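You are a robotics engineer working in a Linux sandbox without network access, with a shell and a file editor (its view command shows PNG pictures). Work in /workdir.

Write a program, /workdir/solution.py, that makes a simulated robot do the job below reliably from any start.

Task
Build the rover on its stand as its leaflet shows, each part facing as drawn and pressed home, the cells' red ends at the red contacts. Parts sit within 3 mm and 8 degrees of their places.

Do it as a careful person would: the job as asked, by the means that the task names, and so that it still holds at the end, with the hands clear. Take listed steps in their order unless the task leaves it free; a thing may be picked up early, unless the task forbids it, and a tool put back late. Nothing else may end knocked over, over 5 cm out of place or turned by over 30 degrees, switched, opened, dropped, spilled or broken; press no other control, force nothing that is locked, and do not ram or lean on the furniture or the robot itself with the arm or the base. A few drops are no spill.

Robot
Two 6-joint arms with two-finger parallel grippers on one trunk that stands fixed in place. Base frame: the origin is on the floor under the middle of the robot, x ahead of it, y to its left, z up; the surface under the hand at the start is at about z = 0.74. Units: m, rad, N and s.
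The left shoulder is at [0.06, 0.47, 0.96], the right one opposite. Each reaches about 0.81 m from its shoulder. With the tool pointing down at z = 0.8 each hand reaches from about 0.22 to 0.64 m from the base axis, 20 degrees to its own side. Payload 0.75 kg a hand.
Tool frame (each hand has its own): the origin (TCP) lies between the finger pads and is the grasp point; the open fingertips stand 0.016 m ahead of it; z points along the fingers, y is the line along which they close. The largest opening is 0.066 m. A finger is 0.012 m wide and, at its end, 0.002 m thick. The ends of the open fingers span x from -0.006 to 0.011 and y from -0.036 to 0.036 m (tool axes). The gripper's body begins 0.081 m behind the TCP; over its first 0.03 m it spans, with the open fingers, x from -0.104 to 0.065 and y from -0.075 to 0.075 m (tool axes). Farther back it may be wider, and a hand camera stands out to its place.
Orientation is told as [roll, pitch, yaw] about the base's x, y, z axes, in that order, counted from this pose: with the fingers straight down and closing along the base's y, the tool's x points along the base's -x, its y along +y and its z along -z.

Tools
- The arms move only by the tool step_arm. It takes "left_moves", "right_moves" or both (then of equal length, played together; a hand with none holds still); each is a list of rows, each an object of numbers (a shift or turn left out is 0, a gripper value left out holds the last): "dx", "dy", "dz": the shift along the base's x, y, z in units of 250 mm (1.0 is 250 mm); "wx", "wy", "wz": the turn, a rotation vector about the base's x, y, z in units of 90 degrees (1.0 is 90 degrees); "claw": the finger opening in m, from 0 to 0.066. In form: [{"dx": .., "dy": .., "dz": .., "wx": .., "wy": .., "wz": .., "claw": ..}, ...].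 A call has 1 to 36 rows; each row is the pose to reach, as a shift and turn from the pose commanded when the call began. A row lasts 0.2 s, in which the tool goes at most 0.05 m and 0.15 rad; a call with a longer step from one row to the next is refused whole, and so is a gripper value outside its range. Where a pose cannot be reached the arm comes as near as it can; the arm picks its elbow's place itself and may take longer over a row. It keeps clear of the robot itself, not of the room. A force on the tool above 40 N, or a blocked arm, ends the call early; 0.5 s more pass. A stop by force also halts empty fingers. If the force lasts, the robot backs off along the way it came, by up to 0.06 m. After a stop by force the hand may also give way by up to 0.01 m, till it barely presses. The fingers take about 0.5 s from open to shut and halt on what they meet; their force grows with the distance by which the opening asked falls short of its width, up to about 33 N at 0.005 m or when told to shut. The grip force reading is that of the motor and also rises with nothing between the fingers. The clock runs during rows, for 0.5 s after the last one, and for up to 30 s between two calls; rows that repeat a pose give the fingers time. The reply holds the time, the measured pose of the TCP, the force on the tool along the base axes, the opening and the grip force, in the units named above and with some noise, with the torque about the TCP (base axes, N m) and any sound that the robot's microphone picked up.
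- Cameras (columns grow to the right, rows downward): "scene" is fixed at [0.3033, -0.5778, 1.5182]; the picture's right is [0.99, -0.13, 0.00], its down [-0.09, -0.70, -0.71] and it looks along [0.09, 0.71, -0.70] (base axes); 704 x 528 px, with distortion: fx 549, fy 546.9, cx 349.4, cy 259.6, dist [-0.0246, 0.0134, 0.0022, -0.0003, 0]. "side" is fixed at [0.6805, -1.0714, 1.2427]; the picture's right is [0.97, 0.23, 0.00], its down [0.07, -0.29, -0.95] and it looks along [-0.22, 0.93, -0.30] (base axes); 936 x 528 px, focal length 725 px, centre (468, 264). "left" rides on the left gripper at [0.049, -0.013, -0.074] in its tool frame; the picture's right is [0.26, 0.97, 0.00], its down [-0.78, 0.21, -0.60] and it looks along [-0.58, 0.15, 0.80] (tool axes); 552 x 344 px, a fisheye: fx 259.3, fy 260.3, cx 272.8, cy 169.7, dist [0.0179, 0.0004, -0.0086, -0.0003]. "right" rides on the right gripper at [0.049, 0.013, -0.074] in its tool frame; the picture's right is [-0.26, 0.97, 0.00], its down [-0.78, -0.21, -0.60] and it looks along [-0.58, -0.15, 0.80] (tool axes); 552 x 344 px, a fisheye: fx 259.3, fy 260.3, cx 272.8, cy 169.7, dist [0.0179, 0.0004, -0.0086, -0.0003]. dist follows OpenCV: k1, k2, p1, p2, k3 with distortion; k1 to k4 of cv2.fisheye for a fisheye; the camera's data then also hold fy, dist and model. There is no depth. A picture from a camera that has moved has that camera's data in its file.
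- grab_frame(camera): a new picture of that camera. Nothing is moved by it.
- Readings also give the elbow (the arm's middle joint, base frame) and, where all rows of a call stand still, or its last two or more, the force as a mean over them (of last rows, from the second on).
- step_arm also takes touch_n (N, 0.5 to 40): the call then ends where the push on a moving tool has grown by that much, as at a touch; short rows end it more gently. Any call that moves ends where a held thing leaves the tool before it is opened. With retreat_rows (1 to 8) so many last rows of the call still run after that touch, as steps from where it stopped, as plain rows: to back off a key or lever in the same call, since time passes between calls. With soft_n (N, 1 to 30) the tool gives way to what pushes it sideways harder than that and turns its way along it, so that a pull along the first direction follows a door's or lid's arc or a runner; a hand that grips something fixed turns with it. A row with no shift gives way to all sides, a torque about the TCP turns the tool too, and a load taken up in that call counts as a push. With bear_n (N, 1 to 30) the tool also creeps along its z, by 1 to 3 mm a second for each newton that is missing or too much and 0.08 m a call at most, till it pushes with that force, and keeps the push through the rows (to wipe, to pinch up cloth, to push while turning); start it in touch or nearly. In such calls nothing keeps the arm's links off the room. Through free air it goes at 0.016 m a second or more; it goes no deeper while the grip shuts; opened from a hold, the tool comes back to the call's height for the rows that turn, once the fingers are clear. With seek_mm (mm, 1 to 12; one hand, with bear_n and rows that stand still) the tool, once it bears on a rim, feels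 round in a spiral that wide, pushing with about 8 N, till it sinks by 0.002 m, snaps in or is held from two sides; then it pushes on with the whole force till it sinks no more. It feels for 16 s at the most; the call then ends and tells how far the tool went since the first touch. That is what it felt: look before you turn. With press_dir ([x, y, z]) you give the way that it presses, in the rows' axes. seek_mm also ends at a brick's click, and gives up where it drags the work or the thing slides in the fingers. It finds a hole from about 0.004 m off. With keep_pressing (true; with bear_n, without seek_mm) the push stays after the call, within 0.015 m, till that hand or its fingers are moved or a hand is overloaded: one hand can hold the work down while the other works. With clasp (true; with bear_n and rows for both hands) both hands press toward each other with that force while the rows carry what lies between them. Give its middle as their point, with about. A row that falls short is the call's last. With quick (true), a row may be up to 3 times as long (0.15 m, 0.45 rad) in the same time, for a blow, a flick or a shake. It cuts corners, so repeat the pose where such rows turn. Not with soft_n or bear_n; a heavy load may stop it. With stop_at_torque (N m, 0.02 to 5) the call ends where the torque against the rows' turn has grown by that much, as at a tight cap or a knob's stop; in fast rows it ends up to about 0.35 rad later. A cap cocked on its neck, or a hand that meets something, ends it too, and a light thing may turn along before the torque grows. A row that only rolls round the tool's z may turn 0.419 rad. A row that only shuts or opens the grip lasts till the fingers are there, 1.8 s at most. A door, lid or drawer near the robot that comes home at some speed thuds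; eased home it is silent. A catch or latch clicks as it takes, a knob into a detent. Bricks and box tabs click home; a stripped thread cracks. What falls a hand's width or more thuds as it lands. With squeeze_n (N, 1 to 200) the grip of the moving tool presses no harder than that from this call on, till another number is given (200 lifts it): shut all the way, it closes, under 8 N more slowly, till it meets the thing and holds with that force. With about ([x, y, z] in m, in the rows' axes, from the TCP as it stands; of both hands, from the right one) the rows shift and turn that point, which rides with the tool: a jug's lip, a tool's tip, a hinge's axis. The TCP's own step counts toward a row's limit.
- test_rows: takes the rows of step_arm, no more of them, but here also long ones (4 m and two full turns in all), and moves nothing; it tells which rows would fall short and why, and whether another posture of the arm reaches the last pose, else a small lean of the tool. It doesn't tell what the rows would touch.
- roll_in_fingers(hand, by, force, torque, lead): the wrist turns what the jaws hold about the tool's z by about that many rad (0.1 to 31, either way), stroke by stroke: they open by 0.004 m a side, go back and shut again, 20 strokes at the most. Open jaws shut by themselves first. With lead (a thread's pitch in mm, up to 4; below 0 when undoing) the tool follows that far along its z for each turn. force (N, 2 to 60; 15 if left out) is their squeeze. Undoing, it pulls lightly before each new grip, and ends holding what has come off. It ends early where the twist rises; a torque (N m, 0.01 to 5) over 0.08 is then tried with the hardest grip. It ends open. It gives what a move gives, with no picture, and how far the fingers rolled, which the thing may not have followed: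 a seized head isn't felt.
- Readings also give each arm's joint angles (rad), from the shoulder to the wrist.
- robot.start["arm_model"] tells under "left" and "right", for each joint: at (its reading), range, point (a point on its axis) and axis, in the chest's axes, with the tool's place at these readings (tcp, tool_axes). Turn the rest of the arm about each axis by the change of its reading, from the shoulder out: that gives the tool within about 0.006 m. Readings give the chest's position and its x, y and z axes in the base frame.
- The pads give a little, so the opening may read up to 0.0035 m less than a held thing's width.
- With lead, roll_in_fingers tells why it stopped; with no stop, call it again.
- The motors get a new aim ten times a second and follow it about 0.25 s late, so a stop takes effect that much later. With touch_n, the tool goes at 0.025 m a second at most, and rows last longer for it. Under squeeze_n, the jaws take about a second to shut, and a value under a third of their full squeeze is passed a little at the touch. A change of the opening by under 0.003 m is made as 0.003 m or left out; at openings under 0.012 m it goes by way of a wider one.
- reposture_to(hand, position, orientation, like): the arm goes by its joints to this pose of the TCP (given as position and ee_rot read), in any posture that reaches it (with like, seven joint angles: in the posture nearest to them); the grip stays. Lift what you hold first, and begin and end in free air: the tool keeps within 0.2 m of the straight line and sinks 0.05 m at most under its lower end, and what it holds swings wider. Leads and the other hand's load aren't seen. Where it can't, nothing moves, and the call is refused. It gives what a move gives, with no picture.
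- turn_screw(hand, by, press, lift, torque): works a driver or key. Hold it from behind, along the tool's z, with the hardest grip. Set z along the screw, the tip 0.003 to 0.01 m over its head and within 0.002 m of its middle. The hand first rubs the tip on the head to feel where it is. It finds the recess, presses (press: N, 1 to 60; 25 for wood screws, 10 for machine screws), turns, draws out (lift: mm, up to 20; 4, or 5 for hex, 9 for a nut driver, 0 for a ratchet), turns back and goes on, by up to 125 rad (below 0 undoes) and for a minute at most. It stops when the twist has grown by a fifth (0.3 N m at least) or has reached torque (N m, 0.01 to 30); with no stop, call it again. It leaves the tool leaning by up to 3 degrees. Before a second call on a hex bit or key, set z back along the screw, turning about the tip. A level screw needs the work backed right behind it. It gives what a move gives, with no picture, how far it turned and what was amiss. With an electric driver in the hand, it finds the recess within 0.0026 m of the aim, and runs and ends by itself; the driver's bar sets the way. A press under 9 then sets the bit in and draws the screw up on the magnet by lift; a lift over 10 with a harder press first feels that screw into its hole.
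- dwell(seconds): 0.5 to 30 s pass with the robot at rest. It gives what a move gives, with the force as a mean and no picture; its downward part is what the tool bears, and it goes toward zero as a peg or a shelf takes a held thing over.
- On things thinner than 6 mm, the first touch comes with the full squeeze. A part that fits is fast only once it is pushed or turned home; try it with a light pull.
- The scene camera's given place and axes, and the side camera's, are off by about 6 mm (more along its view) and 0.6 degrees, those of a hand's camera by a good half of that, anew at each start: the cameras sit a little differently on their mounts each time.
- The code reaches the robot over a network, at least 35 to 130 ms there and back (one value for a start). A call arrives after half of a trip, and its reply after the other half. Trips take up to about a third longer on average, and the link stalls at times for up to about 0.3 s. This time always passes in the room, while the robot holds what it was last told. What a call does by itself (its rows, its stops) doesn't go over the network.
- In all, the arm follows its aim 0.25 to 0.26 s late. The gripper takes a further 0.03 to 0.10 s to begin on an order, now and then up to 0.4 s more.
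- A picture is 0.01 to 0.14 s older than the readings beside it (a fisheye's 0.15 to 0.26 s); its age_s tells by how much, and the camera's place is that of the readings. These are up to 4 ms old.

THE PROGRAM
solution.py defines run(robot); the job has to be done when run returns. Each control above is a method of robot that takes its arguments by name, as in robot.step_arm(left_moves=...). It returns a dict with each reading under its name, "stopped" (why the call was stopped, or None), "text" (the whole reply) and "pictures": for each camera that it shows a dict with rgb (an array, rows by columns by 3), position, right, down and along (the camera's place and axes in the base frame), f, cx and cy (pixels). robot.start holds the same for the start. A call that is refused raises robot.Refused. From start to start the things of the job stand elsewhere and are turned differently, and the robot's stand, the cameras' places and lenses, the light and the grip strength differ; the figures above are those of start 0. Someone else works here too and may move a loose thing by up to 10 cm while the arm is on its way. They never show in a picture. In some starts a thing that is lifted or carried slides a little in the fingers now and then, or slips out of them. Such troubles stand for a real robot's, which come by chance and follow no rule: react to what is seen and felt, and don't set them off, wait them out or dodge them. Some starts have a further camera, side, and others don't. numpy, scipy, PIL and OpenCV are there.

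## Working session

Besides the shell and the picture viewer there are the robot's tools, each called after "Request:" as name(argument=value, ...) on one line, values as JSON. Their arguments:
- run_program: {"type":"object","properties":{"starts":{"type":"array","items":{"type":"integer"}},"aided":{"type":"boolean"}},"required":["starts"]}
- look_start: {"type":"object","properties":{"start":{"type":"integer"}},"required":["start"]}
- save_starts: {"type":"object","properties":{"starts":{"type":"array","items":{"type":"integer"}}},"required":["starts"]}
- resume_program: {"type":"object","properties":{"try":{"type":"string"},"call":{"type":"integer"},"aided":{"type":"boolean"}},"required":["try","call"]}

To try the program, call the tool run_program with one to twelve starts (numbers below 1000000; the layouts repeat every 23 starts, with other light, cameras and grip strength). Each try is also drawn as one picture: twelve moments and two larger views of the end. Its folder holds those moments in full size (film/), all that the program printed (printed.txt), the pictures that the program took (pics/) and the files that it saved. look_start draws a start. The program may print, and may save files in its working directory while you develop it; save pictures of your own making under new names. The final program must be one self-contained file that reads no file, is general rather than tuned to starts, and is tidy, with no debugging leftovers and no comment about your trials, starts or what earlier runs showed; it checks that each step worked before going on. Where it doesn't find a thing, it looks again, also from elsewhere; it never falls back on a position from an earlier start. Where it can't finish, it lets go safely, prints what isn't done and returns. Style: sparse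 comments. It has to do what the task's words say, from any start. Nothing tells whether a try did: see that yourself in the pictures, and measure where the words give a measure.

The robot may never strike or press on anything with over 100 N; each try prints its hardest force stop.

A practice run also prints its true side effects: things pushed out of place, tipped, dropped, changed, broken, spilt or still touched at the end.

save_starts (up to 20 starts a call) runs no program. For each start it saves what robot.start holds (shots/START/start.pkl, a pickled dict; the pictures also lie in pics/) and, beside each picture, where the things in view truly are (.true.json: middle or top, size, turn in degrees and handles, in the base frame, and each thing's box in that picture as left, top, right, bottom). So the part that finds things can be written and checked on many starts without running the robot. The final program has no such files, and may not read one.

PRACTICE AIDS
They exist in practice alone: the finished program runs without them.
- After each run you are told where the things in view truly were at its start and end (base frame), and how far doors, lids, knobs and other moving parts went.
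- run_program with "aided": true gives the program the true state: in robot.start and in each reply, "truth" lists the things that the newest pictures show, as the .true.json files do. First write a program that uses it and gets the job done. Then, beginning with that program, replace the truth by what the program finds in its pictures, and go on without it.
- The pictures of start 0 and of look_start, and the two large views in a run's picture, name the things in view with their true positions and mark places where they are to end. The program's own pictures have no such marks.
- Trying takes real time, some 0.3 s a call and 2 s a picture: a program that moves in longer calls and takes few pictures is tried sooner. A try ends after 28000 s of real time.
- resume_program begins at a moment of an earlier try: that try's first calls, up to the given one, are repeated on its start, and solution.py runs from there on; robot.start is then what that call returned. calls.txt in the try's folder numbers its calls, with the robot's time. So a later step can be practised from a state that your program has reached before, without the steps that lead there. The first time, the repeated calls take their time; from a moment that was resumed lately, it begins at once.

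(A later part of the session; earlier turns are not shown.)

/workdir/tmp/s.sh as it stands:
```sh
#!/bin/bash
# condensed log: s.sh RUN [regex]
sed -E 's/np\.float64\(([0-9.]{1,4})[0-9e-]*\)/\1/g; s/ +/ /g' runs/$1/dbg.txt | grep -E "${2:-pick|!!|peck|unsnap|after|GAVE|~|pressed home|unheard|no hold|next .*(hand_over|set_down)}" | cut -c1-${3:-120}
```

```bash
cd /workdir; cat src/e_arm.py
```

```text
# ---------------------------------------------------------------- arms

# Per joint: rad per N m of weight and of push, and the lag that friction causes without a load.
SAG = np.array([0, 2.6, 2.4, 10, 7, 15]) / 1000
GIVE = np.array([14, 3.4, 2.7, 11, 7, 20]) / 1000
PLAY = np.array([1.2, 3.5, 3, 2.3, 3.3, 2.5]) / 1000
BIG = np.array([False, True, True, False, False, False])
LEAST_BEND, MOST_LAG = 0.4, 0.12
PEDESTAL = np.array([170.0, 830.0])


def gravity_torque(chain, q):
    upper, fore, _, R, elbow, wrist = chain.links(q)
    J, tcp, torque = chain.jacobian(q), wrist + R[:, 2] * HAND_LENGTH, np.zeros(6)
    for mass, at, joints in ((0.8, chain.shoulder + upper @ (20, 0, 206), 2), (0.75, elbow + fore[:, 2] * 190, 3),
                             (0.12, wrist + R[:, 2] * 45, 5), (0.6, tcp + R @ (-24, 0, -90), 6)):
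        weight = -9.81e-3 * mass * EZ
        torque[:joints] += (np.r_[weight, np.cross(at - tcp, weight)] @ J)[:joints]
    return torque


class Calibration:
    """Where the fingers truly are at given joint readings, learnt from pictures of the chassis."""

    LOCAL = np.array([0.04, 0.06, 0.06, 0.15, 0.15, 0.2]) * DEG
    SPAN = np.array([0.25, 0.25, 0.3, 0.5, 0.5, 0.7])
    PROBES = RANDOM.uniform((-0.4, 0.6, 0.45, -1.3, 0.5, -3), (1.2, 1.2, 1.3, 1.3, 1.9, 3), (50, 6))

    def __init__(self, chain):
        self.chain, self.offsets, self.drift, self.sightings = chain, np.zeros(6), np.zeros((16, 3)), []

    def features(self, q):
        """The nudges that each source of error, at its usual size, gives the tool."""
        q = q + self.offsets
        upper, fore, _, R, _, wrist = self.chain.links(q)
        J, torque, nothing = self.chain.jacobian(q), gravity_torque(self.chain, q), np.zeros((3, 2))
        reach = wrist + R[:, 2] * HAND_LENGTH - self.chain.shoulder
        return np.hstack([
            J * np.array([1, 1.5, 2, 3, 3, 3]) * DEG,
            np.r_[np.diag([12.0, 12, 3]), np.zeros((3, 3))],
            np.array([np.r_[np.cross(e, reach), e] for e in (EX, EY)]).T * 0.3 * DEG,
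            np.r_[np.c_[upper[:, 2], fore[:, 2]], nothing] * 2,
            np.r_[R, np.zeros((3, 3))] * 2,
            np.r_[nothing, R[:, :2]] * 0.5 * DEG,
            (J * torque)[:, 1:] * np.array([0.2, 0.5, 2, 2, 5]) * DEG,
            (J * np.tanh(torque / (1, 1, 1, 0.05, 0.05, 0.01)))[:, 3:] * 0.5 * DEG]), J * self.LOCAL

    def kinship(self, a, b):
        return np.exp(-0.5 * (((a[:, None] - b) / self.SPAN) ** 2).sum(2)).repeat(6, 0).repeat(6, 1)

    def add(self, q, T, info):
        self.sightings = self.sightings[:12] + self.sightings[12:][-70:] + [(q, T, info)]
        self.qs = np.array([q for q, _, _ in self.sightings])
        for again in (True, False):
            F, local = (np.vstack(x) for x in zip(*map(self.features, self.qs)))
            covariance = F @ F.T + local @ local.T * self.kinship(self.qs, self.qs)
            errors = []
            for k, (q, T, info) in enumerate(self.sightings):
                rows = slice(6 * k, 6 * k + 6)
                covariance[rows, rows] += (np.linalg.inv(info + belief(50, 20)) + np.linalg.inv(belief(0.2, 0.08))
                                           + 0.3 * local[rows] @ local[rows].T)
                errors.append(between(self.chain.forward(q + self.offsets), T) + self.chain.jacobian(q + self.offsets) @ self.offsets)
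            self.F, self.local, self.inverse = F, local, np.linalg.inv(covariance)
            self.weights = self.inverse @ np.concatenate(errors)
            if again:
                self.offsets = (F.T @ self.weights)[:6] * np.array([1, 1.5, 2, 3, 3, 3]) * DEG
        Ts = np.array([self.predict(q)[0] for q in self.PROBES])
        wrists = (self.chain.forward(self.PROBES + self.offsets) - Ts)[:, :3] @ (0, 0, -HAND_LENGTH, 1)
        self.drift = np.linalg.lstsq(Ts.reshape(-1, 16), wrists, rcond=None)[0]

    def rough(self, Ts):
        """The chain's joint angles for many tool poses, and the distance from shoulder to wrist."""
        return self.chain.solve(poses(Ts[..., :3, 3] + Ts.reshape(*Ts.shape[:-2], 16) @ self.drift, Ts[..., :3, :3]))

    def predict(self, q):
        """The tool's pose and its covariance."""
        T, (F, local) = self.chain.forward(q + self.offsets), self.features(q)
        covariance = F @ F.T + 1.3 * local @ local.T
        if not self.sightings:
            return T, covariance
        shared = F @ self.F.T + local @ self.local.T * self.kinship(q[None], self.qs)
        step = shared @ self.weights - self.chain.jacobian(q + self.offsets) @ self.offsets
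        return nudged(T, step), covariance - shared @ self.inverse @ shared.T


class Trouble(Exception):
    """A step didn't work."""


class Link:
    """The robot, its latest readings, the count of parts heard to snap home, and whether the chassis may have slid."""

    def __init__(self, robot):
        self.robot, self.reply, self.snaps, self.jolted = robot, robot.start, 0, False

    def listen(self, reply):
        sounds = "".join(line for line in reply.get("text", "").splitlines() if line.startswith("heard"))
        self.snaps += ("snap" in sounds) - ("pop" in sounds)
        return reply

    def step(self, **arguments):
        self.reply = self.listen(self.robot.step_arm(**arguments))
        self.jolted |= bool(self.reply["stopped"])
        return self.reply

    def picture(self, camera):
        return Picture(self.listen(self.robot.grab_frame(camera=camera))["pictures"][camera])


class Arm:
    """q is the joint readings, aim the joint angles last commanded, tool the fingers' true pose."""

    def __init__(self, link, name):
        self.link, self.name, self.side = link, name, -1 if name == "left" else 1
        start = link.reply
        shoulder = np.array(start["chest position"]) + np.array(start["arm_model"][name]["point"][1]) @ np.array(start["chest axes"])
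        self.motors = Chain(self.side, shoulder * 1000)
        self.mount = nominal_mount(self.side)
        self.aim, self.idle, self.drag = self.q - self.sag(self.q), self.force, self.torques
        self.grey, self.load, self.shunned = None, None, []
        self.home = self.motors.solve(pose((300, -480 * self.side, 1010), TOOL_DOWN))[0]
        self.set_origin(pose())

    def set_origin(self, T):
        self.chain = Chain(self.side, apply(inv(T), self.motors.shoulder), -rotvec(T)[2])
        self.calibration = Calibration(self.chain)

    def reading(self, name):
        return np.array(self.link.reply[f"{self.name}_{name}"])

    @property
    def q(self):
        R = Rotation.from_euler("xyz", self.reading("ee_rot")).as_matrix() @ TOOL_DOWN
        return self.motors.solve(pose(self.reading("position") * 1000, R))[0]

    @property
    def gap(self):
        return float(self.reading("finger_gap")) * 1000

    @property
    def force(self):
        return self.reading("ft_force")

    @property
    def torques(self):
        """What the motors give beyond the arm's weight."""
        J = self.motors.jacobian(self.q)
        return -(self.force @ J[:3] / 1000 + self.reading("torque") @ J[3:])

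    @property
    def tool(self):
        return self.calibration.predict(self.q)[0]

    @property
    def lag(self):
        return self.aim + self.sag(self.q) - self.q

    def sag(self, q):
        return SAG * gravity_torque(self.motors, q)

    def play(self, q):
        return PLAY + 0.58 * BIG * np.abs(self.sag(q))

    def tare(self):
        """Takes the present readings for friction alone."""
        self.idle, self.drag = self.force, self.torques

    def push(self, way):
        return (self.idle - self.force) @ way

    def jacobian(self, q, point):
        q = q + self.calibration.offsets
        return lever(self.chain.forward(q)[:3, :3] @ point) @ self.chain.jacobian(q)

    def turns(self, q, step, point, free=PLAY > 0):
        """Changes of the free joints that come nearest to nudging a point of the tool, with the elbow kept bent."""
        weights, change = np.array([1, 1, 1, 30, 30, 30.0]), np.zeros(6)
        J = weights[:, None] * self.jacobian(q, point)
        change[free] = np.linalg.lstsq(J[:, free], weights * step, rcond=None)[0]
        if change[2] < min(LEAST_BEND - q[2], 0):
            change, free = np.eye(6)[2] * min(LEAST_BEND - q[2], 0), free & (np.arange(6) != 2)
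            change[free] = np.linalg.lstsq(J[:, free], weights * step - J @ change, rcond=None)[0]
        return change

    def joints(self, T):
        """Joint readings for a tool pose; at the end of its reach the tool leans instead."""
        q = self.calibration.rough(T)[0] - self.calibration.offsets
        q += max(LEAST_BEND - q[2], 0) * np.array([0, -0.5, 1, 0, 0, 0])
        for _ in range(4):
            change = self.turns(q, between(self.calibration.predict(q)[0] @ pose(PAD), T @ pose(PAD)), PAD)
            q += change * min(1, 0.1 / (np.abs(change).max() + 1e-9))
        return q

    def reaches(self, T):
        q = self.joints(T)
        return apart(self.calibration.predict(q)[0], T)[1] < 2 * DEG and within_range(q)

    def pedestal_room(self, q):
        """Room between the hand and the robot's own stand, as the robot reckons it."""
        Ts, (centres, radii, _) = self.motors.forward(q), hand_spheres(self.side)
        outside = centres[radii > 20] @ np.swapaxes(Ts[..., :3:2, :3], -1, -2) + Ts[..., None, :3:2, 3] - PEDESTAL
        return (length(outside.clip(0)) - radii[radii > 20]).min(-1)

    def strain(self, Ts):
        """Rough joint readings for many tool poses, and how awkward each is; inf where out of reach."""
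        true, reach = self.calibration.rough(Ts)
        q = true - self.calibration.offsets
        room = np.minimum(q - JOINT_RANGE[:, 0], JOINT_RANGE[:, 1] - q)
        room[..., 2] = np.minimum(room[..., 2], np.minimum(q[..., 2], true[..., 2]) - 0.46)
        room[..., 3] -= 0.5
        room[..., 4] = np.minimum(room[..., 4], q[..., 4] - 0.2)
        cost = (np.maximum(1 - room / (0.2, 0.1, 0.4, 0.6, 0.3, 0.3), 0) ** 2).sum(-1)
        ok = (room.min(-1) > 0.04) & (reach > 280)
        ok[ok] = self.pedestal_room(q[ok]) > 18
        return q, np.where(ok, cost, np.inf)

    def limb(self, q):
        """Spheres along the forearm."""
        *_, elbow, wrist = self.chain.links(q + self.calibration.offsets)
        return elbow[..., None, :] + (wrist - elbow)[..., None, :] * np.linspace(0, 0.8, 5)[:, None], np.full(5, 50.0)

    # ------------------------------------------------------------ free moves

    def send(self, aims, claw=None, **options):
        """Commands joint angles row by row; False if that was cut short."""
        fine = []
        for a, b in zip([self.aim, *aims], aims):
            pieces = int(max(np.array(apart(*self.motors.forward([a, b]))) / (47, 0.143))) + 1
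            fine += list(np.linspace(a, b, pieces + 1)[1:])
        while fine:
            count = 20 if len(fine) > 22 else len(fine)
            start, rows = self.motors.forward(self.aim), []
            for aim in self.motors.forward(fine[:count]):
                step = between(start, aim) / (250, 250, 250, np.pi / 2, np.pi / 2, np.pi / 2)
                rows.append(dict(zip(("dx", "dy", "dz", "wx", "wy", "wz"), step.tolist())))
                if claw is not None:
                    rows[-1]["claw"] = float(np.clip(claw, 0, 66)) / 1000
            reply = self.link.step(**{f"{self.name}_moves": rows}, **options)
            if reply["stopped"] or "out of reach" in reply["text"]:
                self.aim = self.q
                return False
            self.aim, fine = fine[count - 1], fine[count:]
        return True

    def grip(self, claw, squeeze=200):
        self.send([self.aim] * 3, claw, squeeze_n=squeeze)

    def spaced(self, path, pace):
        """Joint angles for the rows along a path, eased at both ends."""
        fine = np.vstack([np.linspace(a, b, int(np.abs(b - a).max() / 0.02) + 2) for a, b in zip(path, path[1:])])
        Ts = self.motors.forward(fine)
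        turn = np.linalg.norm(np.diff(Ts[:, :3, :3], axis=0), axis=(1, 2)) / np.sqrt(2)
        shift = np.linalg.norm(np.diff(Ts[:, :3, 3], axis=0), axis=1)
        way = np.r_[0, np.cumsum(np.max([shift / 45, turn / 0.14, np.abs(np.diff(fine, axis=0)).max(1) / 0.2], 0) / pace + 1e-9)]
        n = int(np.ceil(way[-1] + (1 if way[-1] > 1 else 0)))
        strides = np.r_[0.5, np.ones(n - 2), 0.5] if n > 1 else np.ones(1)
        marks = np.cumsum(strides) / strides.sum() * way[-1]
        return np.stack([np.interp(marks, way, column) for column in fine.T], 1)

    def follow(self, path, pace=1.0, claw=None):
        """Runs through joint waypoints, allowing for sag and friction; False if that was cut short."""
        begin = anchor = self.q
        aims, sense = [], np.clip(self.lag / self.play(begin), -1, 1)
        for q in self.spaced([begin, *path], pace):
            moved = np.abs(q - anchor) > 0.001
            sense, anchor = np.where(moved, np.sign(q - anchor), sense), np.where(moved, q, anchor)
            aims.append(q - self.sag(q) + sense * self.play(q))
        if not self.send(aims + aims[-1:], claw):
            return False
        # A lag that friction can't explain means that the command isn't where it was thought to be.
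        play, lag = self.play(self.q), self.lag
        likely = lag - 0.3 * (lag - sense * play) * (sense * (self.q - begin) > 0.05)
        self.aim = self.aim + np.clip(likely, -play - 0.006, play + 0.006) - lag
        self.tare()
        return True

    def glide(self, T, pace=0.5, claw=None):
        """Goes to a tool pose in a straight line."""
        now = self.tool
        step = between(now, T)
        count = int(np.linalg.norm(step[:3]) / 20) + 1
        return self.follow([self.joints(nudged(now, step * k / count)) for k in range(1, count + 1)], pace, claw)

    # ------------------------------------------------------------ fine moves

    def shift(self, step, point):
        """Nudges a point of the tool; the big joints stick when they turn back, so they are spared small turns."""
        q, lag = self.q, self.lag
        change = self.turns(q, step, point)
        change = self.turns(q, step, point, ~(BIG & (change * lag < 0) & (np.abs(change) < 0.004)))
        change *= min(1, 0.03 / (np.abs(change).max() + 1e-9))
        sense = np.sign(change) * (np.abs(change) > 0.001)
        return self.inch(change + sense * np.maximum(0.7 * self.play(q) - sense * lag, 0))

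    def inch(self, *changes):
        """Changes the aim; False after a stop, unless that was only for the lag which a firm push brings."""
        if self.send([self.aim + change for change in changes + changes[-1:]]):
            return True
        reason = self.link.reply["stopped"] or ""
        self.send([self.q - self.sag(self.q)] * 2)
        return "blocked" in reason

    def creep(self, T, point, way, short=0.0):
        """Steers a point of the tool along a way to its place at pose T, or to a touch; gives the distance left.

        Where it would get within the distance short of that place while off its line, it first corrects that."""
        before, stride, waited = np.inf, 0, 0
        for _ in range(40):
            error = between(self.tool @ pose(point), T @ pose(point))
            left = error[:3] @ way
            aside = error[:3] - left * way
            stalled = before - left < 0.35 * stride and stride > 1
            if 1.2 < before - left < np.inf and left > short + 1:
                self.tare()
            dbg_step(self, left, aside, error[3:], way)
            if left < 0.5 or self.push(way) > (3.5 if stalled else 10) or length(self.force - self.idle) > 22:
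                break
            stride = min(left, np.clip(left - short - 1, 2, 4))
            if left - stride < short < left - 0.3 and length(aside) > 0.7 and waited < 4:
                stride, waited = 0.3, waited + 1
            before = left
            if not self.shift(np.r_[(0.8 if left > short - 1.5 else 0.3) * aside + stride * way, 0.6 * error[3:]], point):
                break
        return left

    def bear(self, force, point, way, rub=0.0, aside=0.0):
        """Sets the motors to push along a way, and a little aside; a force of the size rub circles round that push."""
        J, across = self.jacobian(self.q, point)[:3] / 1000, swing(EZ, way)[:, :2].T
        push, relief, lag = force * way + aside, across @ J[:, 0] @ across, self.lag[0]
        # The base joint counts as blocked beyond a certain lag, so a hard push leans to where it needs less of that joint.
        excess = push @ J[:, 0] - np.clip(push @ J[:, 0], -MOST_LAG / GIVE[0], MOST_LAG / GIVE[0])
        push -= unit(relief) * np.clip(excess / length(relief), -0.3 * force, 0.3 * force)
        change = GIVE * (push @ J + (force > 0) * BIG * self.drag - self.torques)
        angles = np.arange(12 if rub else 0) * 40 * DEG + RANDOM.uniform(0, 7)
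        changes = np.vstack([0.65 * change, change, change + GIVE * (rub * np.c_[np.cos(angles), np.sin(angles)] @ across @ J), change])
        changes[:, 0] = np.clip(changes[:, 0], -MOST_LAG - lag, MOST_LAG - lag)
        return self.inch(*changes)

    def ease(self, point, way):
        for _ in range(3):
            if self.push(way) < 2.5:
                break
            self.bear(0, point, way)
```

```bash
cd /workdir; tmp/s.sh 027_start112 '.' 150 | awk '$1>1150 && $1<1330' | cut -c1-130; echo ----; tmp/s.sh 027_start114 '.' 150 | awk '($1>985 && $1<1030) || ($1>1160 && $1<1195)' | cut -c1-130; echo; tmp/s.sh 027_start112 '.' 150 | awk '$1>1600 && $1<2090' | cut -c1-110 | grep -v -E "feel|eyes|lift" 
```

```text
1153 c710 p154 closed computer [-2.3 0.4] gap 29.5 of 30.4 33.2
1155 c712 p155 grip computer 1.52 gap 29.5 [-0.2 -0.2 0.1 0.3 0.1 0.2] 
1155 c712 p155 next computer left [('finish', inf), ('set_down', 18.8)]
1158 c714 p156 grip computer 1.51 gap 29.5 [-0. -0.1 0. 0.1 -0. 0. ] 
1174 c725 p158 examine computer [2.1 1.4 1.1] [0.53] (1.35, 0.02)
1174 c725 p158 lies computer 355.9 117.3 0
1174 c725 p158 pick computer left cost 8.1 (0, 0) 30.4 [-0.5 0. -0.9] [36.1 0. 10.1] sunk 2.0 
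1190 c738 p159 closed computer [-0.4 1.7] gap 29.5 of 30.4 33.1
1190 c739 p159 ~ stopped in row 6 (left hand): the held thing left the tool; the commanded pose is now the measured one stopped in
1193 c740 p160 slid 0.5
1193 c740 p160 grip computer 0.44 gap 0.0 [ -2.5 3.5 9. 1.4 -45. -5.6] 
1193 c740 p160 !! the computer has slipped out
1201 c746 p163 identify computer [201.3 288.3 5. ] [2. 1.7] 2
1210 c750 p165 examine computer [2.3 1.2 1.2] [0.55] (2.47, 0.05)
1210 c750 p165 lies computer 355.7 116.8 0
1210 c750 p165 pick computer left cost 7.9 (0, 0) 30.4 [-0.3 0. -1. ] [35.5 0. 9.1] sunk 0.3 
1230 c763 p166 closed computer [ 0.9 -0.5] gap 29.3 of 30.4 32.5
1232 c765 p167 grip computer 1.03 gap 29.3 [ 0.1 0.1 -0.1 -0.1 -0.6 0. ] 
1232 c765 p167 next computer left [('finish', inf), ('set_down', 18.5)]
1234 c767 p168 grip computer 0.96 gap 29.3 [ 0. 0. -0.1 0.1 0.2 -0. ] 
1249 c777 p170 examine computer [2.1 1.5 1.5] [0.23] (0.0, 0.01)
1249 c777 p170 lies computer 366.4 129.5 0
1249 c777 p170 pick computer left cost 7.7 (0, 0) 30.4 [-0.3 0. -1. ] [35.5 0. 9.1] sunk 0.2 
1263 c788 p171 closed computer [-1.6 -0.1] gap 29.3 of 30.4 32.6
1263 c789 p171 ~ stopped in row 6 (left hand): the held thing left the tool; the commanded pose is now the measured one stopped in
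1265 c790 p172 grip computer 0.14 gap 0.0 [-5.6 -1.7 19.6 10.3 7.1 -0.3] 
1265 c790 p172 !! the computer has slipped out
1275 c796 p175 identify computer [211.1 285.8 5. ] [1.9 1.5] 2
1283 c800 p177 examine computer [2.1 1.5 1.3] [0.58] (1.40, 0.04)
1283 c800 p177 lies computer 367.4 129.6 0
1283 c800 p177 pick computer left cost 9.9 (0, 0) 30.4 [-0.7 0. -0.7] [35.5 0. 13.6] sunk 0.8 
1301 c815 p178 closed computer [0.1 0.4] gap 29.5 of 30.4 32.5
1303 c817 p179 grip computer 2.15 gap 29.5 [ 1.4 0.2 0.1 -0.3 0.1 0.3] 
1303 c817 p179 next computer left [('finish', inf), ('hand_over', 15.3)]
1308 c819 p180 grip computer 1.60 gap 29.5 [ 0. 0.1 0.1 -0.2 -0.2 -0.1] 
1324 c832 p181 closed computer [-1.6 -0.4] gap 28.9 of 29.4 33.1
----
 987 c591 p142 slid 0.4
 987 c593 p144 after bumper True 2 1.19 [-0.5 0.2 1. ] 1.4 w [5.9 7.4] rss 594
 998 c598 p146 examine range sensor [1.4 1.4 1.3] [1.21] (1.95, 0.06)
 998 c598 p146 lies range sensor 355.1 107.7 0
 998 c598 p146 pick range sensor right cost 8.3 (0, 0) 10.0 [-0.9 0. 0.5] [2.1 0. 4.2] sunk 0.6 
1017 c610 p147 closed range sensor [0.8 0.2] gap 9.0 of 10.0 33.2
1019 c612 p148 grip range sensor 0.41 gap 9.0 [-1. 0.1 0.7 0.4 -0.2 -0.9] 
1019 c612 p148 next range sensor right [('finish', inf), ('hand_over', 7.8)]
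1019 c613 p148 ~ stopped in row 11 (right hand): the held thing left the tool; the commanded pose is now the measured one stopped 
1023 c613 p148 !! the arm was stopped on its way
1023 c614 p149 grip range sensor -0.07 gap 0.0 [ 0.2 -0.1 0.4 0.1 -2.2 -0. ] 
1023 c614 p149 !! the range sensor has slipped out
1171 c710 p170 examine mast [1.3 1. 0.9] [0.95] (3.83, 0.04)
1171 c710 p170 facing 2.0
1171 c710 p170 lies mast 288.4 82.7 0
1171 c710 p170 pick mast right cost 7.3 (0, 0) 34.0 [-1. 0. 0.3] [ 0. 0. 93.] sunk 0.2 
1189 c720 p171 closed mast [0. 0.3] gap 33.0 of 34.0 32.4
1189 c721 p171 ~ stopped in row 6 (right hand): the held thing left the tool; the commanded pose is now the measured one stopped i
1191 c722 p172 grip mast -0.01 gap 0.0 [ 0.8 -0.7 -1.9 0.1 -2.9 1.2] 
1191 c722 p172 !! the mast has slipped out

1611 c1013 p223 examine bumper [1.6 1.6 1.4] [1.41] (3.70, 0.06)
1611 c1013 p223 lies bumper 250.1 58.6 0
1611 c1013 p223 pick bumper right cost 13.8 (0, 0) 12.0 [ 0. -0.3 -1. ] [ 0. -37. 14.] sunk -1.9 
1631 c1023 p224 closed bumper [-0.2 0.1] gap 10.8 of 12.0 32.6
1633 c1025 p225 grip bumper 0.95 gap 10.8 [ 1.1 0. -1.3 1.4 -0.5 0. ] 
1633 c1025 p225 next bumper right [('finish', 13.2)]
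1640 c1028 p226 grip bumper 0.93 gap 10.8 [-0.6 -0.3 0.6 2.2 -4.4 -0.2] 
1646 c1032 p228 watch bumper 0.90 gap 10.8 [ 0.3 1. 2.1 -4.5 -1.7 0.3] 
1650 c1035 p230 watch bumper 0.95 gap 10.8 [ 0.5 0.9 1. -3. 1.1 0.3] 
1652 c1038 p232 watch bumper 0.97 gap 10.8 [-0.4 -0.3 -0.4 0.6 -0.9 -0.1] 
1652 c1038 p232 peck bumper 0
1659 c1040 p233 touch left [40.9 7. 98.1] [ 0.1 -0.9 -0.5] cost 4.2 gap 0.0
1667 c1047 p233 hold
1699 c1065 p235 watch bumper 1.01 gap 10.8 [-1.7 -1.3 -2. 2.7 0.4 -0.6] 
1699 c1065 p235 unsnapped bumper [-2.3 -2.7 8.7 0.2 2.8 0.5]
1712 c1071 p237 watch bumper 1.00 gap 10.8 [ 2.4 1.6 -0.3 -2.2 2.4 0.5] 
1715 c1074 p239 watch bumper 1.01 gap 10.8 [ 0.1 -0.1 -0.1 -0.1 -0.4 -0.1] 
1715 c1074 p239 peck bumper 1
1725 c1077 p240 touch left [40.9 7. 98.1] [ 0.1 -0.9 -0.5] cost 4.3 gap 0.0
1737 c1087 p240 hold
1760 c1098 p240 press [-0.1 -0.2 -1.4] push 8.2 [3.5 3.2 8.9] 0
1761 c1099 p240 press [-0.7 -0.7 -4.7] push 15.2 [ 0.4 2. 15.9] 0
1763 c1100 p240 press [-0.4 -0.8 -6.4] push 20.9 [ 2.4 3.9 21.6] 0
1764 c1101 p240 press [-0.4 -0.9 -6.9] push 22.1 [ 3.1 1.6 22.8] 0
1768 c1102 p240 press [-0.4 -1.2 -9.2] push 27.8 [ 3.1 4.8 28.5] 0
1769 c1103 p240 press [-0.4 -1.1 -9.3] push 30.2 [ 2.3 3.2 30.9] 0
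1773 c1104 p240 press [-0.4 -1.2 -9.3] push 33.0 [-0.5 -0.4 33.7] 0
1784 c1112 p241 slid 0.4
1784 c1113 p242 watch bumper 0.79 gap 10.8 [-3.1 -1.6 -9.4 1.8 11.8 -0.9] 
1784 c1113 p242 unsnapped bumper [-0. 1.2 6.2 11.6 0.9 0.4]
1797 c1119 p244 watch bumper 0.86 gap 10.8 [ 0.3 0.5 -1. -0.2 0.4 1. ] 
1797 c1119 p244 peck bumper 2
1806 c1122 p245 touch left [40.9 7. 98.1] [ 0.1 -0.9 -0.5] cost 4.8 gap 0.0
1819 c1133 p245 hold
1831 c1142 p245 press [ 0.3 0. -2. ] push 8.7 [2.3 0.5 9.9] 0
1832 c1143 p245 press [ 0.2 -0.6 -5.3] push 14.7 [ 2.9 3.7 15.9] 0
1834 c1144 p245 press [ 0.5 -0.7 -6.6] push 22.1 [ 2.6 3.6 23.3] 0
1835 c1145 p245 press [ 0.5 -0.7 -6.7] push 25.7 [ 0.7 2.1 26.9] 0
1839 c1146 p245 press [ 0.5 -0.8 -7.3] push 29.9 [ 0.6 0.5 31.1] 0
1840 c1147 p245 press [ 0.5 -0.8 -7.3] push 27.7 [ 1.3 1.6 28.9] 0
1844 c1148 p245 press [ 0.5 -0.8 -7.6] push 31.8 [ 2.4 4.3 33. ] 0
1854 c1155 p246 slid 1.2
1854 c1156 p247 watch bumper 0.69 gap 10.8 [-3.4 -0.4 -1.2 -1. 7.9 0.5] 
1854 c1156 p247 unsnapped bumper [-0.5 -4.7 1.1 6.8 -1.8 0.1]
1858 c1157 p247 !! the bumper doesn't go in
1858 c1158 p248 grip bumper 0.88 gap 10.8 [-1.9 -0.4 -0.9 2.1 2.3 -1.1] 
1858 c1158 p248 next bumper right [('finish', 12.1)]
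1871 c1162 p249 grip bumper 0.78 gap 10.8 [-0.9 -0.1 0.3 0.1 0.2 -0.1] 
1877 c1166 p251 watch bumper 0.76 gap 10.8 [-0.3 -0.1 -0.5 -0.7 0.4 -0.4] 
1877 c1166 p251 peck bumper 0
1881 c1168 p252 touch left [42.1 7. 98.1] [ 0.1 -0.9 -0.5] cost 4.1 gap 0.0
1892 c1178 p252 hold
1904 c1189 p252 press [ 0.3 -0.4 -2.3] push 10.4 [ 1.2 3.5 11.6] 0
1905 c1190 p252 press [ 0.2 -0.4 -2.4] push 14.8 [ 1.1 0.9 16. ] 0
1906 c1191 p252 press [ 0.1 -0.5 -2.6] push 18.1 [ 1.3 1.8 19.3] 0
1908 c1192 p252 press [ 0.2 -0.3 -2.8] push 25.8 [ 0.9 1.2 27. ] 0
1912 c1193 p252 press [ 0.3 0.1 -3. ] push 31.1 [-0.3 -1.8 32.3] 0
1913 c1194 p252 press [ 0.2 0.1 -3. ] push 28.3 [ 0.5 -0.4 29.5] 0
1917 c1195 p252 press [ 0.1 0.3 -2.9] push 29.4 [-0.9 -2.5 30.6] 0
1933 c1203 p253 slid -0.2
1933 c1204 p254 watch bumper 0.50 gap 10.8 [ 1.3 1.7 -13.3 -7.2 11.6 6.1] 
1933 c1204 p254 unsnapped bumper [ -1.5 -7.8 7.6 -10.9 10.3 -1.6]
1946 c1210 p256 watch bumper 0.67 gap 10.8 [-0.9 -1. 0. 5.4 -0.1 -5.2] 
1950 c1213 p258 watch bumper 0.73 gap 10.8 [-0.2 -0.4 0.3 1.6 0.3 -1.5] 
1950 c1213 p258 peck bumper 1
1957 c1215 p259 touch left [42.1 7. 98.1] [ 0.2 -0.8 -0.6] cost 3.9 gap 0.0
1969 c1226 p259 hold
1978 c1235 p259 press [-0.1 0.2 -1. ] push 9.1 [ 1. -2. 9.5] 0
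1980 c1236 p259 press [-0.2 0.3 -2.6] push 16.1 [-1.6 -2.2 16.5] 0
1981 c1237 p259 press [ 0. 0.6 -2.8] push 21.0 [-3. -3.3 21.4] 0
1982 c1238 p259 press [ 0. 0.7 -3. ] push 23.9 [-1. -1.5 24.3] 0
1986 c1239 p259 press [-0.1 0.8 -3.3] push 26.1 [-1.2 -1.6 26.5] 0
1988 c1240 p259 press [ 0. 0.7 -3.4] push 28.6 [ 0.7 1.1 29. ] 0
1991 c1241 p259 press [ 0.2 0.9 -3.5] push 30.0 [-1. -4.3 30.4] 0
2006 c1250 p260 slid 0.5
2006 c1251 p261 watch bumper 0.57 gap 10.8 [-1.8 -0.2 -3.7 1.9 5.1 -1.7] 
2006 c1251 p261 unsnapped bumper [ 0.8 1.2 4.5 -4. -1.7 0.4]
2011 c1256 p264 after bumper False 2 0.69 [ 0.6 -0.1 2.4] 3.0 w [5.7 5.3] rss 459
2023 c1261 p266 examine bumper [1.4 1.4 1.4] [1.27] (3.68, 0.34)
2027 c1263 p267 examine bumper [1.4 1.4 1.4] [1.31] (3.70, 0.07)
2027 c1263 p267 lies bumper 1.5 0.2 0
2038 c1267 p268 touch left [-104.7 0. 76.5] [ 0. -0.4 -0.9] cost 0.4 gap 0.0
2050 c1277 p269 touch right [ 73.5 0. 101.5] [-0.1 0.4 -0.9] cost 1.5 gap 0.0
2060 c1285 p269 hold
2061 c1286 p269 press [ 0.1 -0.3 -0.4] push 12.2 [-2.5 2.7 12.7] 0
2063 c1287 p269 press [-0.1 -0.4 -0.5] push 16.2 [ 0.3 2.1 16.7] 0
2064 c1288 p269 press [-0. -0.2 -0.7] push 20.9 [-0.3 -1.2 21.4] 0
2064 c1289 p269 ~ None heard: snap
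2065 c1289 p269 press [ 0.3 -0. -1.4] push 26.4 [ 0.3 2.6 26.9] 1
2077 c1298 p270 slid 0.0
2077 c1298 p270 pressed home bumper True 1.4
2088 c1303 p272 examine range sensor [1.3 1.3 1.3] [1.02] (1.44, 0.03)
2088 c1303 p272 lies range sensor 316.7 83.4 0
2088 c1303 p272 pick range sensor right cost 12.0 (0, 0) 45.0 [-1. 0. 0.3] [ 0. 0. 21.5] sunk 0.6 
```

```bash
cd /workdir; ls shots | head -40 | tr '\n' ' '; sed -n 1,80p V.py; for r in runs/02[2567]*; do tmp/s.sh $(basename $r) 'pick (mast|range)' 110 | head -3 | sed "s/^/$(basename $r) /"; done | awk '{print}' | head -90
```

```text
0 1 10 11 12 13 14 15 16 17 18 19 2 20 21 22 23 24 25 3 4 5 6 7 8 9 import pickle,json,time,sys,glob,os,re
for _f in sorted(glob.glob('/workdir/src/*.py')): exec(compile(open(_f).read(),_f,'exec'))
def dbg(*a): print(*a)
def dbg_match(*a): pass
dbg_step=dbg_sight=dbg_match
np.set_printoptions(precision=2,suppress=True,linewidth=170)
def start(s): return pickle.load(open(f'/workdir/shots/{s}/start.pkl','rb'))
def gam(rgb,g=.65): return (255*(rgb/255.)**g).astype(np.uint8)
def overlay(p,outlines,sc=3,box=None,g=.65):
    im=cv2.resize(gam(p.rgb,g),None,fx=sc,fy=sc,interpolation=cv2.INTER_CUBIC)
    for o in outlines:
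        w=getattr(o,'weights',np.ones(len(o.pixels)))
        for (u,v),a in zip(o.pixels,w): cv2.circle(im,(int(((u+.5)*sc-.5)*16),int(((v+.5)*sc-.5)*16)),13,(0,255,0) if a>.4 else (255,0,255),-1,cv2.LINE_AA,4)
    if box is not None: im=im[max(0,int(box[1]*sc)):int(box[3]*sc),max(0,int(box[0]*sc)):int(box[2]*sc)]
    return im
def around(p,shape,T,size=300,outl=None,pad=1.15,text='',draw=True):
    X=apply(T,shape.middle); c=p.project(X)[0]; r=pad*shape.radius*p.focal[0]/np.linalg.norm(X-p.T[:3,3])+4; k=size/(2*r)
    M=np.array([[k,0,size/2-k*c[0]],[0,k,size/2-k*c[1]]]); im=cv2.warpAffine(gam(p.rgb),M,(size,size),flags=cv2.INTER_CUBIC)
    if draw:
        o=outl or Outline(p,shape,T,[b for b in p.bodies if b[0] is not shape or apart(b[1],T)[0]>8],max(1.5,5/k)); w=getattr(o,'weights',np.ones(len(o.pixels)))
        for uv,a in zip(o.pixels@M[:,:2].T+M[:,2],w): cv2.circle(im,tuple((uv*16).astype(int)),13,(0,255,0) if a>.4 else (255,0,255),-1,cv2.LINE_AA,4)
    if text: cv2.putText(im,text,(3,14),0,.45,(0,0,0),3); cv2.putText(im,text,(3,14),0,.45,(255,255,0),1)
    return im
def sheet(ims,nc,out='/workdir/tmp/a.png'):
    H=max(i.shape[0] for i in ims); W=max(i.shape[1] for i in ims)
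    ims=[np.pad(i,((0,H-i.shape[0]),(0,W-i.shape[1]),(0,0))) for i in ims]
    while len(ims)%nc: ims.append(ims[0]*0)
    cv2.imwrite(out,np.vstack([np.hstack(ims[i:i+nc]) for i in range(0,len(ims),nc)])[...,::-1])
def truth0(s):
    T={}
    for f in glob.glob(f'/workdir/shots/{s%23}/pics/000_*.true.json'):
        for t in json.load(open(f))['things']: T[(t['name'],tuple(t['centre']))]=t
    return list(T.values())
def centre(s):
    w=min([t['centre'] for t in truth0(s) if t['name']=='rover wheel'],key=lambda c:c[1])
    return np.array([w[0]*1000-93,w[1]*1000-172,740])
def ang(step): return np.array(step)*[1,1,1,57.3,57.3,57.3]
class Replay:
    def __init__(s,run):
        D=s.D=pickle.load(open(f'/workdir/runs/{run}/log.pkl','rb')); s.dz=pose((0,0,-2.4*run.startswith('010'))); s.log=D['log']; s.n=int(run.split('start')[1]); s.c=centre(s.n); s.cal=[]
        for k,a in enumerate(D['arms']):
            c=Calibration(Chain(2*k-1,a['shoulder'],a['heading'])); S=a['sightings']; c.add(*S[0]); c.sightings=list(S[:-1]); c.add(*S[-1]); c.add(*c.sightings.pop()); s.cal.append(c)
        T=D['easel']; s.fixed=STATION+[(LEAFLET,T),(LEAFLET_FOOT,T@inv(LEAFLET_LEAN))]
        s.racked=[(CELL,pose((-115.7+40*k,159.8,4))) for k in range(2)]+[(WHEEL,pose((92.2,171+46*k,31))) for k in range(4)]
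    def pic(s,i,extra=[]):
        e=s.log[i]; p=Picture(e['data']); tools=[s.dz@c.predict(q)[0] for c,q in zip(s.cal,e['q'])]
        k={'left':0,'right':1}.get(e['cam']); T=s.dz@s.D['scene'] if k is None else tools[k]@s.D['arms'][k]['mount']
        p.hands=[(finger_shape(round(g) or -2),t) for g,t in zip(e['gap'],tools)]
        return p.posed(T,s.fixed+s.racked+extra+p.hands)
CELL,WHEEL=Shape(cell()),Shape(wheel())
NAMES={'rover computer':'computer','rover heat sink':'heat sink','motor board':'motor board','rover fuse':'fuse','rover lamp':'lamp','laser scanner':'scanner','camera mast':'mast','range sensor':'range sensor','rover bumper':'bumper','rover wheel':'wheel','rover cell':'cell'}
def groups(R):
    G={}
    for i,e in enumerate(R.log):
        if isinstance(e['tag'],tuple) and e['tag'][0] in NAMES: G.setdefault((NAMES[e['tag'][0]],tuple(e['tag'][1])),[]).append(i)
    return G
class FakeRobot:
    def __init__(s,n): s.start=start(n)
def offline(run, cls=None):
    """A bench with a replay's calibration and parts found from its pictures."""
    R=Replay(run); R.racked=[]
    b=(cls or Finder)(FakeRobot(R.n),[Part(x.name) for x in SEATS]); b.easel=R.fixed[3:]; b.margin=20
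    for a,c,d in zip(b.arms,R.cal,R.D['arms']):
        a.chain=c.chain; a.calibration=c; a.mount=d['mount']
        T=a.motors.forward(a.home); b.link.reply[a.name+'_position']=T[:3,3]/1000; b.link.reply[a.name+'_ee_rot']=Rotation.from_matrix(T[:3,:3]@TOOL_DOWN).as_euler('xyz')
    f=f'/workdir/tmp/found_{run}.pkl'
    if not os.path.exists(f):
        C=Chart([R.pic(i) for i in range(17)])
        for p in b.lost(): b.identify(p,C)
        pickle.dump([p.T for p in b.parts],open(f,'wb'))
    for p,T in zip(b.parts,pickle.load(open(f,'rb'))):
        p.T=T.copy()
        if p.name not in RACKED: p.T[2,3]-=min(p.kind.lowest(p.T),0) if p.kind.lowest(p.T)<0 else p.kind.lowest(p.T)*(p.kind.lowest(p.T)<3)
    return b
class Log:
    def __init__(s,run):
        D=s.D=pickle.load(open(f'/workdir/runs/{run}/log.pkl','rb')); s.n=int(run.split('start')[1]); s.c=centre(s.n); s.calls,s.pics,s.matches=D['calls'],D['pics'],D['matches']
    def pic(s,i,but=()):
        e=s.pics[i]; p=Picture(dict(e['data'],rgb=cv2.imdecode(e['jpg'],1))); k={'left':0,'right':1}.get(e['cam'])
        p.hands=[(finger_shape(round(g) or -2),t) for g,t in zip(e['gap'],e['tool'])]
022_start46  869 c546 p136 pick range sensor left cost 11.8 (0, 0) 45.0 [-1. 0. 0.3] [ 0. 0. 21.5] sunk 0.2 
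022_start46  977 c622 p150 pick mast right cost 7.5 (0, 0) 34.0 [-1. 0. 0.3] [ 5.9 0. 88. ] sunk 0.2 
022_start50 1093 c686 p156 pick range sensor right cost 8.3 (0, 0) 10.0 [-1. 0. 0.3] [2.3 0. 4.8] sunk 0.7 
022_start50 1115 c701 p159 pick range sensor right cost 8.3 (0, 0) 10.0 [-0.9 0. 0.5] [2.1 0. 4.2] sunk 0.1 
022_start50 1238 c776 p173 pick mast right cost 7.3 (0, 0) 34.0 [-1. 0. 0.3] [-2. 0. 93.] sunk 0.4 
022_start52  934 c595 p139 pick range sensor right cost 11.5 (0, 0) 45.0 [-0.7 0. 0.7] [ 0. 0. 21.5] sunk -0.4 
022_start52 1057 c676 p153 pick mast right cost 7.5 (0, 0) 13.2 [-1. 0. 0.] [ 0. 0. 55.5] sunk 1.1 
022_start52 1098 c702 p158 pick mast right cost 2.3 (0, 0) 13.2 [-0.7 0. -0.7] [ 1.7 0. 44.7] sunk -0.4 
022_start54  828 c543 p132 pick range sensor right cost 15.4 (24, -18) 10.0 [-0.9 0. 0.5] [2.1 0. 4.2] sunk 1.1 
022_start54  884 c579 p142 pick mast right cost 4.6 (0, 0) 34.0 [-0.9 0. -0.5] [-2. 0. 83.] sunk -1.0 
022_start54  996 c638 p154 pick range sensor right cost 8.2 (0, 0) 10.0 [-0.9 0. 0.5] [2.1 0. 4.2] sunk 0.1 
022_start56  888 c565 p139 pick range sensor right cost 8.2 (0, 0) 10.0 [-1. 0. 0.3] [2.3 0. 4.8] sunk 0.7 
022_start56 1019 c645 p155 pick mast right cost 7.6 (0, 0) 34.0 [-1. 0. -0.3] [-2. 0. 93.] sunk 0.2 
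022_start60 1432 c857 p203 pick range sensor right cost 8.2 (0, 0) 10.0 [-1. 0. 0.3] [2.3 0. 4.8] sunk 0.5 
022_start60 1561 c939 p218 pick mast right cost 7.6 (0, 0) 34.0 [-1. 0. 0.3] [-2. 0. 93.] sunk -3.1 
022_start60 1589 c954 p221 pick mast right cost 7.5 (0, 0) 34.0 [-1. 0. 0.3] [-2. 0. 93.] sunk -3.4 
022_start65 1406 c864 p201 pick range sensor right cost 8.2 (0, 0) 10.0 [-0.9 0. 0.5] [2.1 0. 4.2] sunk 1.2 
022_start65 1520 c939 p216 pick mast left cost 8.8 (0, 0) 34.0 [-1. 0. -0.3] [-2. 0. 93.] sunk -3.3 
022_start66 1167 c732 p163 pick range sensor right cost 11.9 (0, 0) 45.0 [-1. 0. 0.3] [ 0. 0. 21.5] sunk 0.5 
022_start66 1286 c807 p178 pick mast right cost 3.0 (0, 0) 34.0 [-0.5 0. -0.9] [-0.8 0. 80.1] sunk 0.2 
025_start70 1753 c985 p281 pick range sensor right cost 15.9 (24, -18) 10.0 [-1. 0. 0.3] [2.3 0. 4.8] sunk -0.5 
025_start70 1785 c1007 p284 pick range sensor right cost 11.8 (24, 0) 10.0 [-0.7 0. 0.7] [1.7 0. 3.7] sunk 0.1 
025_start70 1911 c1069 p308 pick mast left cost 9.7 (15, 0) 34.0 [-0.9 0. 0.5] [ 5.9 0. 83. ] sunk -0.2 
025_start71 1102 c658 p176 pick mast right cost 12.0 (0, 0) 13.2 [-1. 0. 0.] [ 0. 0. 55.5] sunk -1.0 
025_start71 1607 c951 p254 pick range sensor right cost 7.7 (0, 0) 14.8 [0. 0.5 0.9] [-6.2 12.4 20.8] sunk 1.0 
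025_start71 1726 c1028 p268 pick mast left cost 2.2 (0, 0) 13.2 [ 0.9 0. -0.5] [ 0. 0. 43.] sunk -3.9 
025_start72 1164 c694 p158 pick range sensor right cost 8.2 (0, 0) 10.0 [-0.9 0. 0.5] [2.1 0. 4.2] sunk 0.9 
025_start72 1283 c771 p172 pick mast left cost 7.7 (0, 0) 34.0 [-1. 0. -0.3] [-2. 0. 93.] sunk -0.4 
025_start74  907 c621 p155 pick range sensor right cost 8.2 (0, 0) 10.0 [-0.9 0. 0.5] [2.1 0. 4.2] sunk 1.3 
025_start74 1039 c711 p169 pick mast right cost 7.3 (0, 0) 34.0 [-1. 0. 0.3] [-2. 0. 93.] sunk 0.9 
025_start78 1290 c784 p212 pick mast right cost 19.5 (0, 12) 34.0 [-1. 0. -0.3] [-2. 0. 93.] sunk -0.3 
025_start78 1335 c815 p217 pick mast left cost 12.1 (0, 0) 34.0 [-0.7 0. -0.7] [ 5.9 0. 98. ] sunk 0.8 
025_start78 1470 c876 p234 pick mast left cost 8.3 (0, 0) 22.0 [ 0. 0.9 -0.5] [-2. -8. 98.6] sunk -1.2 
025_start81 1256 c809 p194 pick mast right cost 11.0 (0, 0) 13.2 [-0.9 0. -0.5] [ 0. 0. 30.5] sunk 0.1 
025_start81 1358 c862 p203 pick mast right cost 11.2 (0, 0) 13.2 [-0.9 0. 0.5] [ 0. 0. 30.5] sunk 0.2 
025_start81 1448 c913 p211 pick range sensor right cost 15.2 (0, 0) 10.0 [-0.9 0. 0.5] [2.1 0. 4.2] sunk -0.1 
025_start82 1181 c776 p185 pick range sensor right cost 11.3 (0, -12) 10.0 [-1. 0. 0.] [3.6 0. 5.4] sunk 1.0 
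025_start82 1203 c791 p188 pick range sensor right cost 11.4 (0, 12) 10.0 [-1. 0. 0.3] [3.5 0. 4.5] sunk 0.8 
025_start82 1321 c868 p202 pick mast left cost 8.1 (0, 0) 34.0 [-0.9 0. -0.5] [-2. 0. 93.] sunk -0.1 
025_start91  650 c388 p105 pick mast right cost 8.1 (0, 0) 13.2 [-0.9 0. 0.5] [ 2.1 0. 16.8] sunk 0.0 
025_start91 1942 c1050 p321 pick range sensor right cost 8.2 (0, 0) 10.0 [-0.9 0. 0.5] [2.1 0. 4.2] sunk 0.3 
025_start91 2066 c1136 p335 pick mast right cost 7.6 (0, 0) 34.0 [-0.9 0. 0.5] [-2. 0. 88.] sunk -0.3 
026_start103  831 c545 p133 pick range sensor right cost 8.3 (0, 0) 10.0 [-1. 0. 0.3] [2.3 0. 4.8] sunk 0.9 
026_start103  860 c565 p136 pick range sensor right cost 8.3 (0, 0) 10.0 [-0.9 0. 0.5] [2.1 0. 4.2] sunk 0.9 
026_start103  980 c643 p150 pick mast right cost 7.3 (0, 0) 34.0 [-1. 0. 0.3] [ 0. 0. 93.] sunk 0.8 
026_start104  852 c551 p138 pick mast right cost 11.8 (0, 0) 34.0 [-0.9 0. -0.5] [ 0. 0. 83.] sunk 1.2 
026_start104 1122 c687 p180 pick range sensor right cost 15.3 (0, 0) 10.0 [-0.9 0. 0.5] [2.1 0. 4.2] sunk 1.4 
026_start104 1249 c779 p195 pick mast right cost 7.6 (0, 0) 34.0 [-1. 0. -0.3] [ 0. 0. 93.] sunk 0.2 
026_start107  867 c561 p135 pick range sensor left cost 20.0 (0, -12) 45.0 [-1. 0. -0.3] [ 0. 0. 29.] sunk 0.3 
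026_start107 1006 c645 p149 pick mast right cost 10.1 (0, -12) 34.0 [-1. 0. -0.3] [ 0. 0. 93.] sunk -2.2 
026_start107 1055 c674 p154 pick mast right cost 7.3 (0, 0) 34.0 [-1. 0. 0.3] [ 0. 0. 93.] sunk -1.4 
026_start108  970 c617 p147 pick range sensor right cost 13.9 (0, 0) 45.0 [-0.9 0. -0.5] [ 0. 0. 21.5] sunk 0.2 
026_start108 1021 c649 p152 pick range sensor right cost 8.3 (0, 0) 10.0 [-1. 0. 0.3] [2.3 0. 4.8] sunk 0.7 
026_start108 1137 c720 p166 pick mast right cost 7.3 (0, 0) 34.0 [-1. 0. 0.3] [ 0. 0. 93.] sunk -0.4 
026_start109  974 c597 p141 pick range sensor right cost 13.1 (0, 0) 45.0 [-1. 0. -0.3] [ 0. 0. 21.5] sunk 0.3 
026_start109 1103 c682 p155 pick mast right cost 7.2 (0, 0) 34.0 [-1. 0. 0.3] [ 0. 0. 93.] sunk -0.6 
026_start110  105 c44 p19 pick mast right cost 6.1 (0, 0) 16.0 [ 0. 1. -0.3] [ 0. -1.2 55.8] sunk 0.5 
026_start110  997 c650 p152 pick range sensor right cost 8.3 (0, 0) 10.0 [-1. 0. 0.3] [2.3 0. 4.8] sunk -0.1 
026_start110 1100 c722 p166 pick mast right cost 2.5 (0, 0) 14.0 [ 0.9 0. -0.5] [ 0. 0. 43.] sunk 0.3 
026_start113  826 c552 p134 pick range sensor right cost 13.7 (0, 0) 45.0 [-1. 0. -0.3] [ 0. 0. 21.5] sunk 1.1 
026_start113  871 c578 p139 pick range sensor right cost 8.3 (0, 0) 10.0 [-1. 0. 0.3] [2.3 0. 4.8] sunk 0.9 
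026_start113  986 c661 p153 pick mast right cost 7.3 (0, 0) 34.0 [-1. 0. 0.3] [ 0. 0. 93.] sunk 0.6 
026_start99  982 c650 p145 pick range sensor right cost 8.4 (0, 0) 10.0 [-1. 0. 0.3] [2.3 0. 4.8] sunk 0.9 
026_start99 1002 c665 p148 pick range sensor right cost 8.5 (0, 0) 10.0 [-0.9 0. 0.5] [2.1 0. 4.2] sunk 0.4 
026_start99 1123 c740 p162 pick mast right cost 7.4 (0, 0) 34.0 [-0.9 0. 0.5] [ 0. 0. 93.] sunk -0.2 
027_start101 1106 c686 p156 pick mast right cost 20.1 (0, 12) 34.0 [-1. 0. -0.3] [ 0. 0. 93.] sunk 0.0 
027_start101 1149 c716 p161 pick mast right cost 17.5 (0, 0) 14.0 [-1. 0. 0.] [ 0. 0. 55.5] sunk -0.0 
027_start101 1443 c865 p205 pick mast left cost 7.2 (0, 0) 34.0 [ 0.9 0. -0.5] [-1. 0. 93.6] sunk -0.6 
027_start105 1153 c701 p156 pick range sensor right cost 15.2 (0, -12) 10.0 [-1. 0. 0.3] [3.5 0. 4.5] sunk 0.7 
027_start105 1179 c719 p159 pick range sensor right cost 16.3 (-15, 0) 45.0 [-0.9 0. -0.5] [ 0. 0. 21.5] sunk 1.0 
027_start105 1216 c743 p164 pick range sensor right cost 8.6 (0, 0) 10.0 [-1. 0. 0.3] [3.5 0. 4.5] sunk 0.8 
027_start112 2088 c1303 p272 pick range sensor right cost 12.0 (0, 0) 45.0 [-1. 0. 0.3] [ 0. 0. 21.5] sunk 0.6 
027_start112 2208 c1379 p286 pick mast right cost 4.5 (0, 0) 34.0 [-0.5 0. -0.9] [ 0. 0. 83.] sunk 0.1 
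027_start114  998 c598 p146 pick range sensor right cost 8.3 (0, 0) 10.0 [-0.9 0. 0.5] [2.1 0. 4.2] sunk 0.6 
027_start114 1047 c628 p156 pick range sensor right cost 7.6 (0, 0) 14.8 [0. 0. 1.] [ -6.2 -13. 21.8] sunk 0.1 
027_start114 1171 c710 p170 pick mast right cost 7.3 (0, 0) 34.0 [-1. 0. 0.3] [ 0. 0. 93.] sunk 0.2 
027_start93  578 c338 p86 pick mast left cost 7.1 (15, 0) 14.0 [-0.9 0. 0.5] [ 0. 0. 30.5] sunk 0.4 
027_start93 1387 c862 p197 pick mast left cost 9.7 (0, 0) 14.0 [-0.9 0. 0.5] [ 0. 0. 30.5] sunk -0.9 
027_start93 1515 c937 p212 pick range sensor right cost 13.7 (0, 0) 45.0 [-1. 0. -0.3] [ 0. 0. 21.5] sunk -0.7 
027_start95 1008 c643 p147 pick range sensor right cost 8.3 (0, 0) 10.0 [-0.9 0. 0.5] [2.1 0. 4.2] sunk 0.3 
027_start98 1052 c657 p161 pick range sensor right cost 11.5 (0, 0) 45.0 [-0.7 0. 0.7] [ 0. 0. 21.5] sunk -0.4 
027_start98 1177 c739 p175 pick mast right cost 7.5 (0, 0) 14.0 [-1. 0. 0.] [ 0. 0. 55.5] sunk 1.3 
027_start98 1217 c768 p180 pick mast right cost 2.2 (0, 0) 14.0 [-0.7 0. -0.7] [ 1.7 0. 44.7] sunk -0.9 
```

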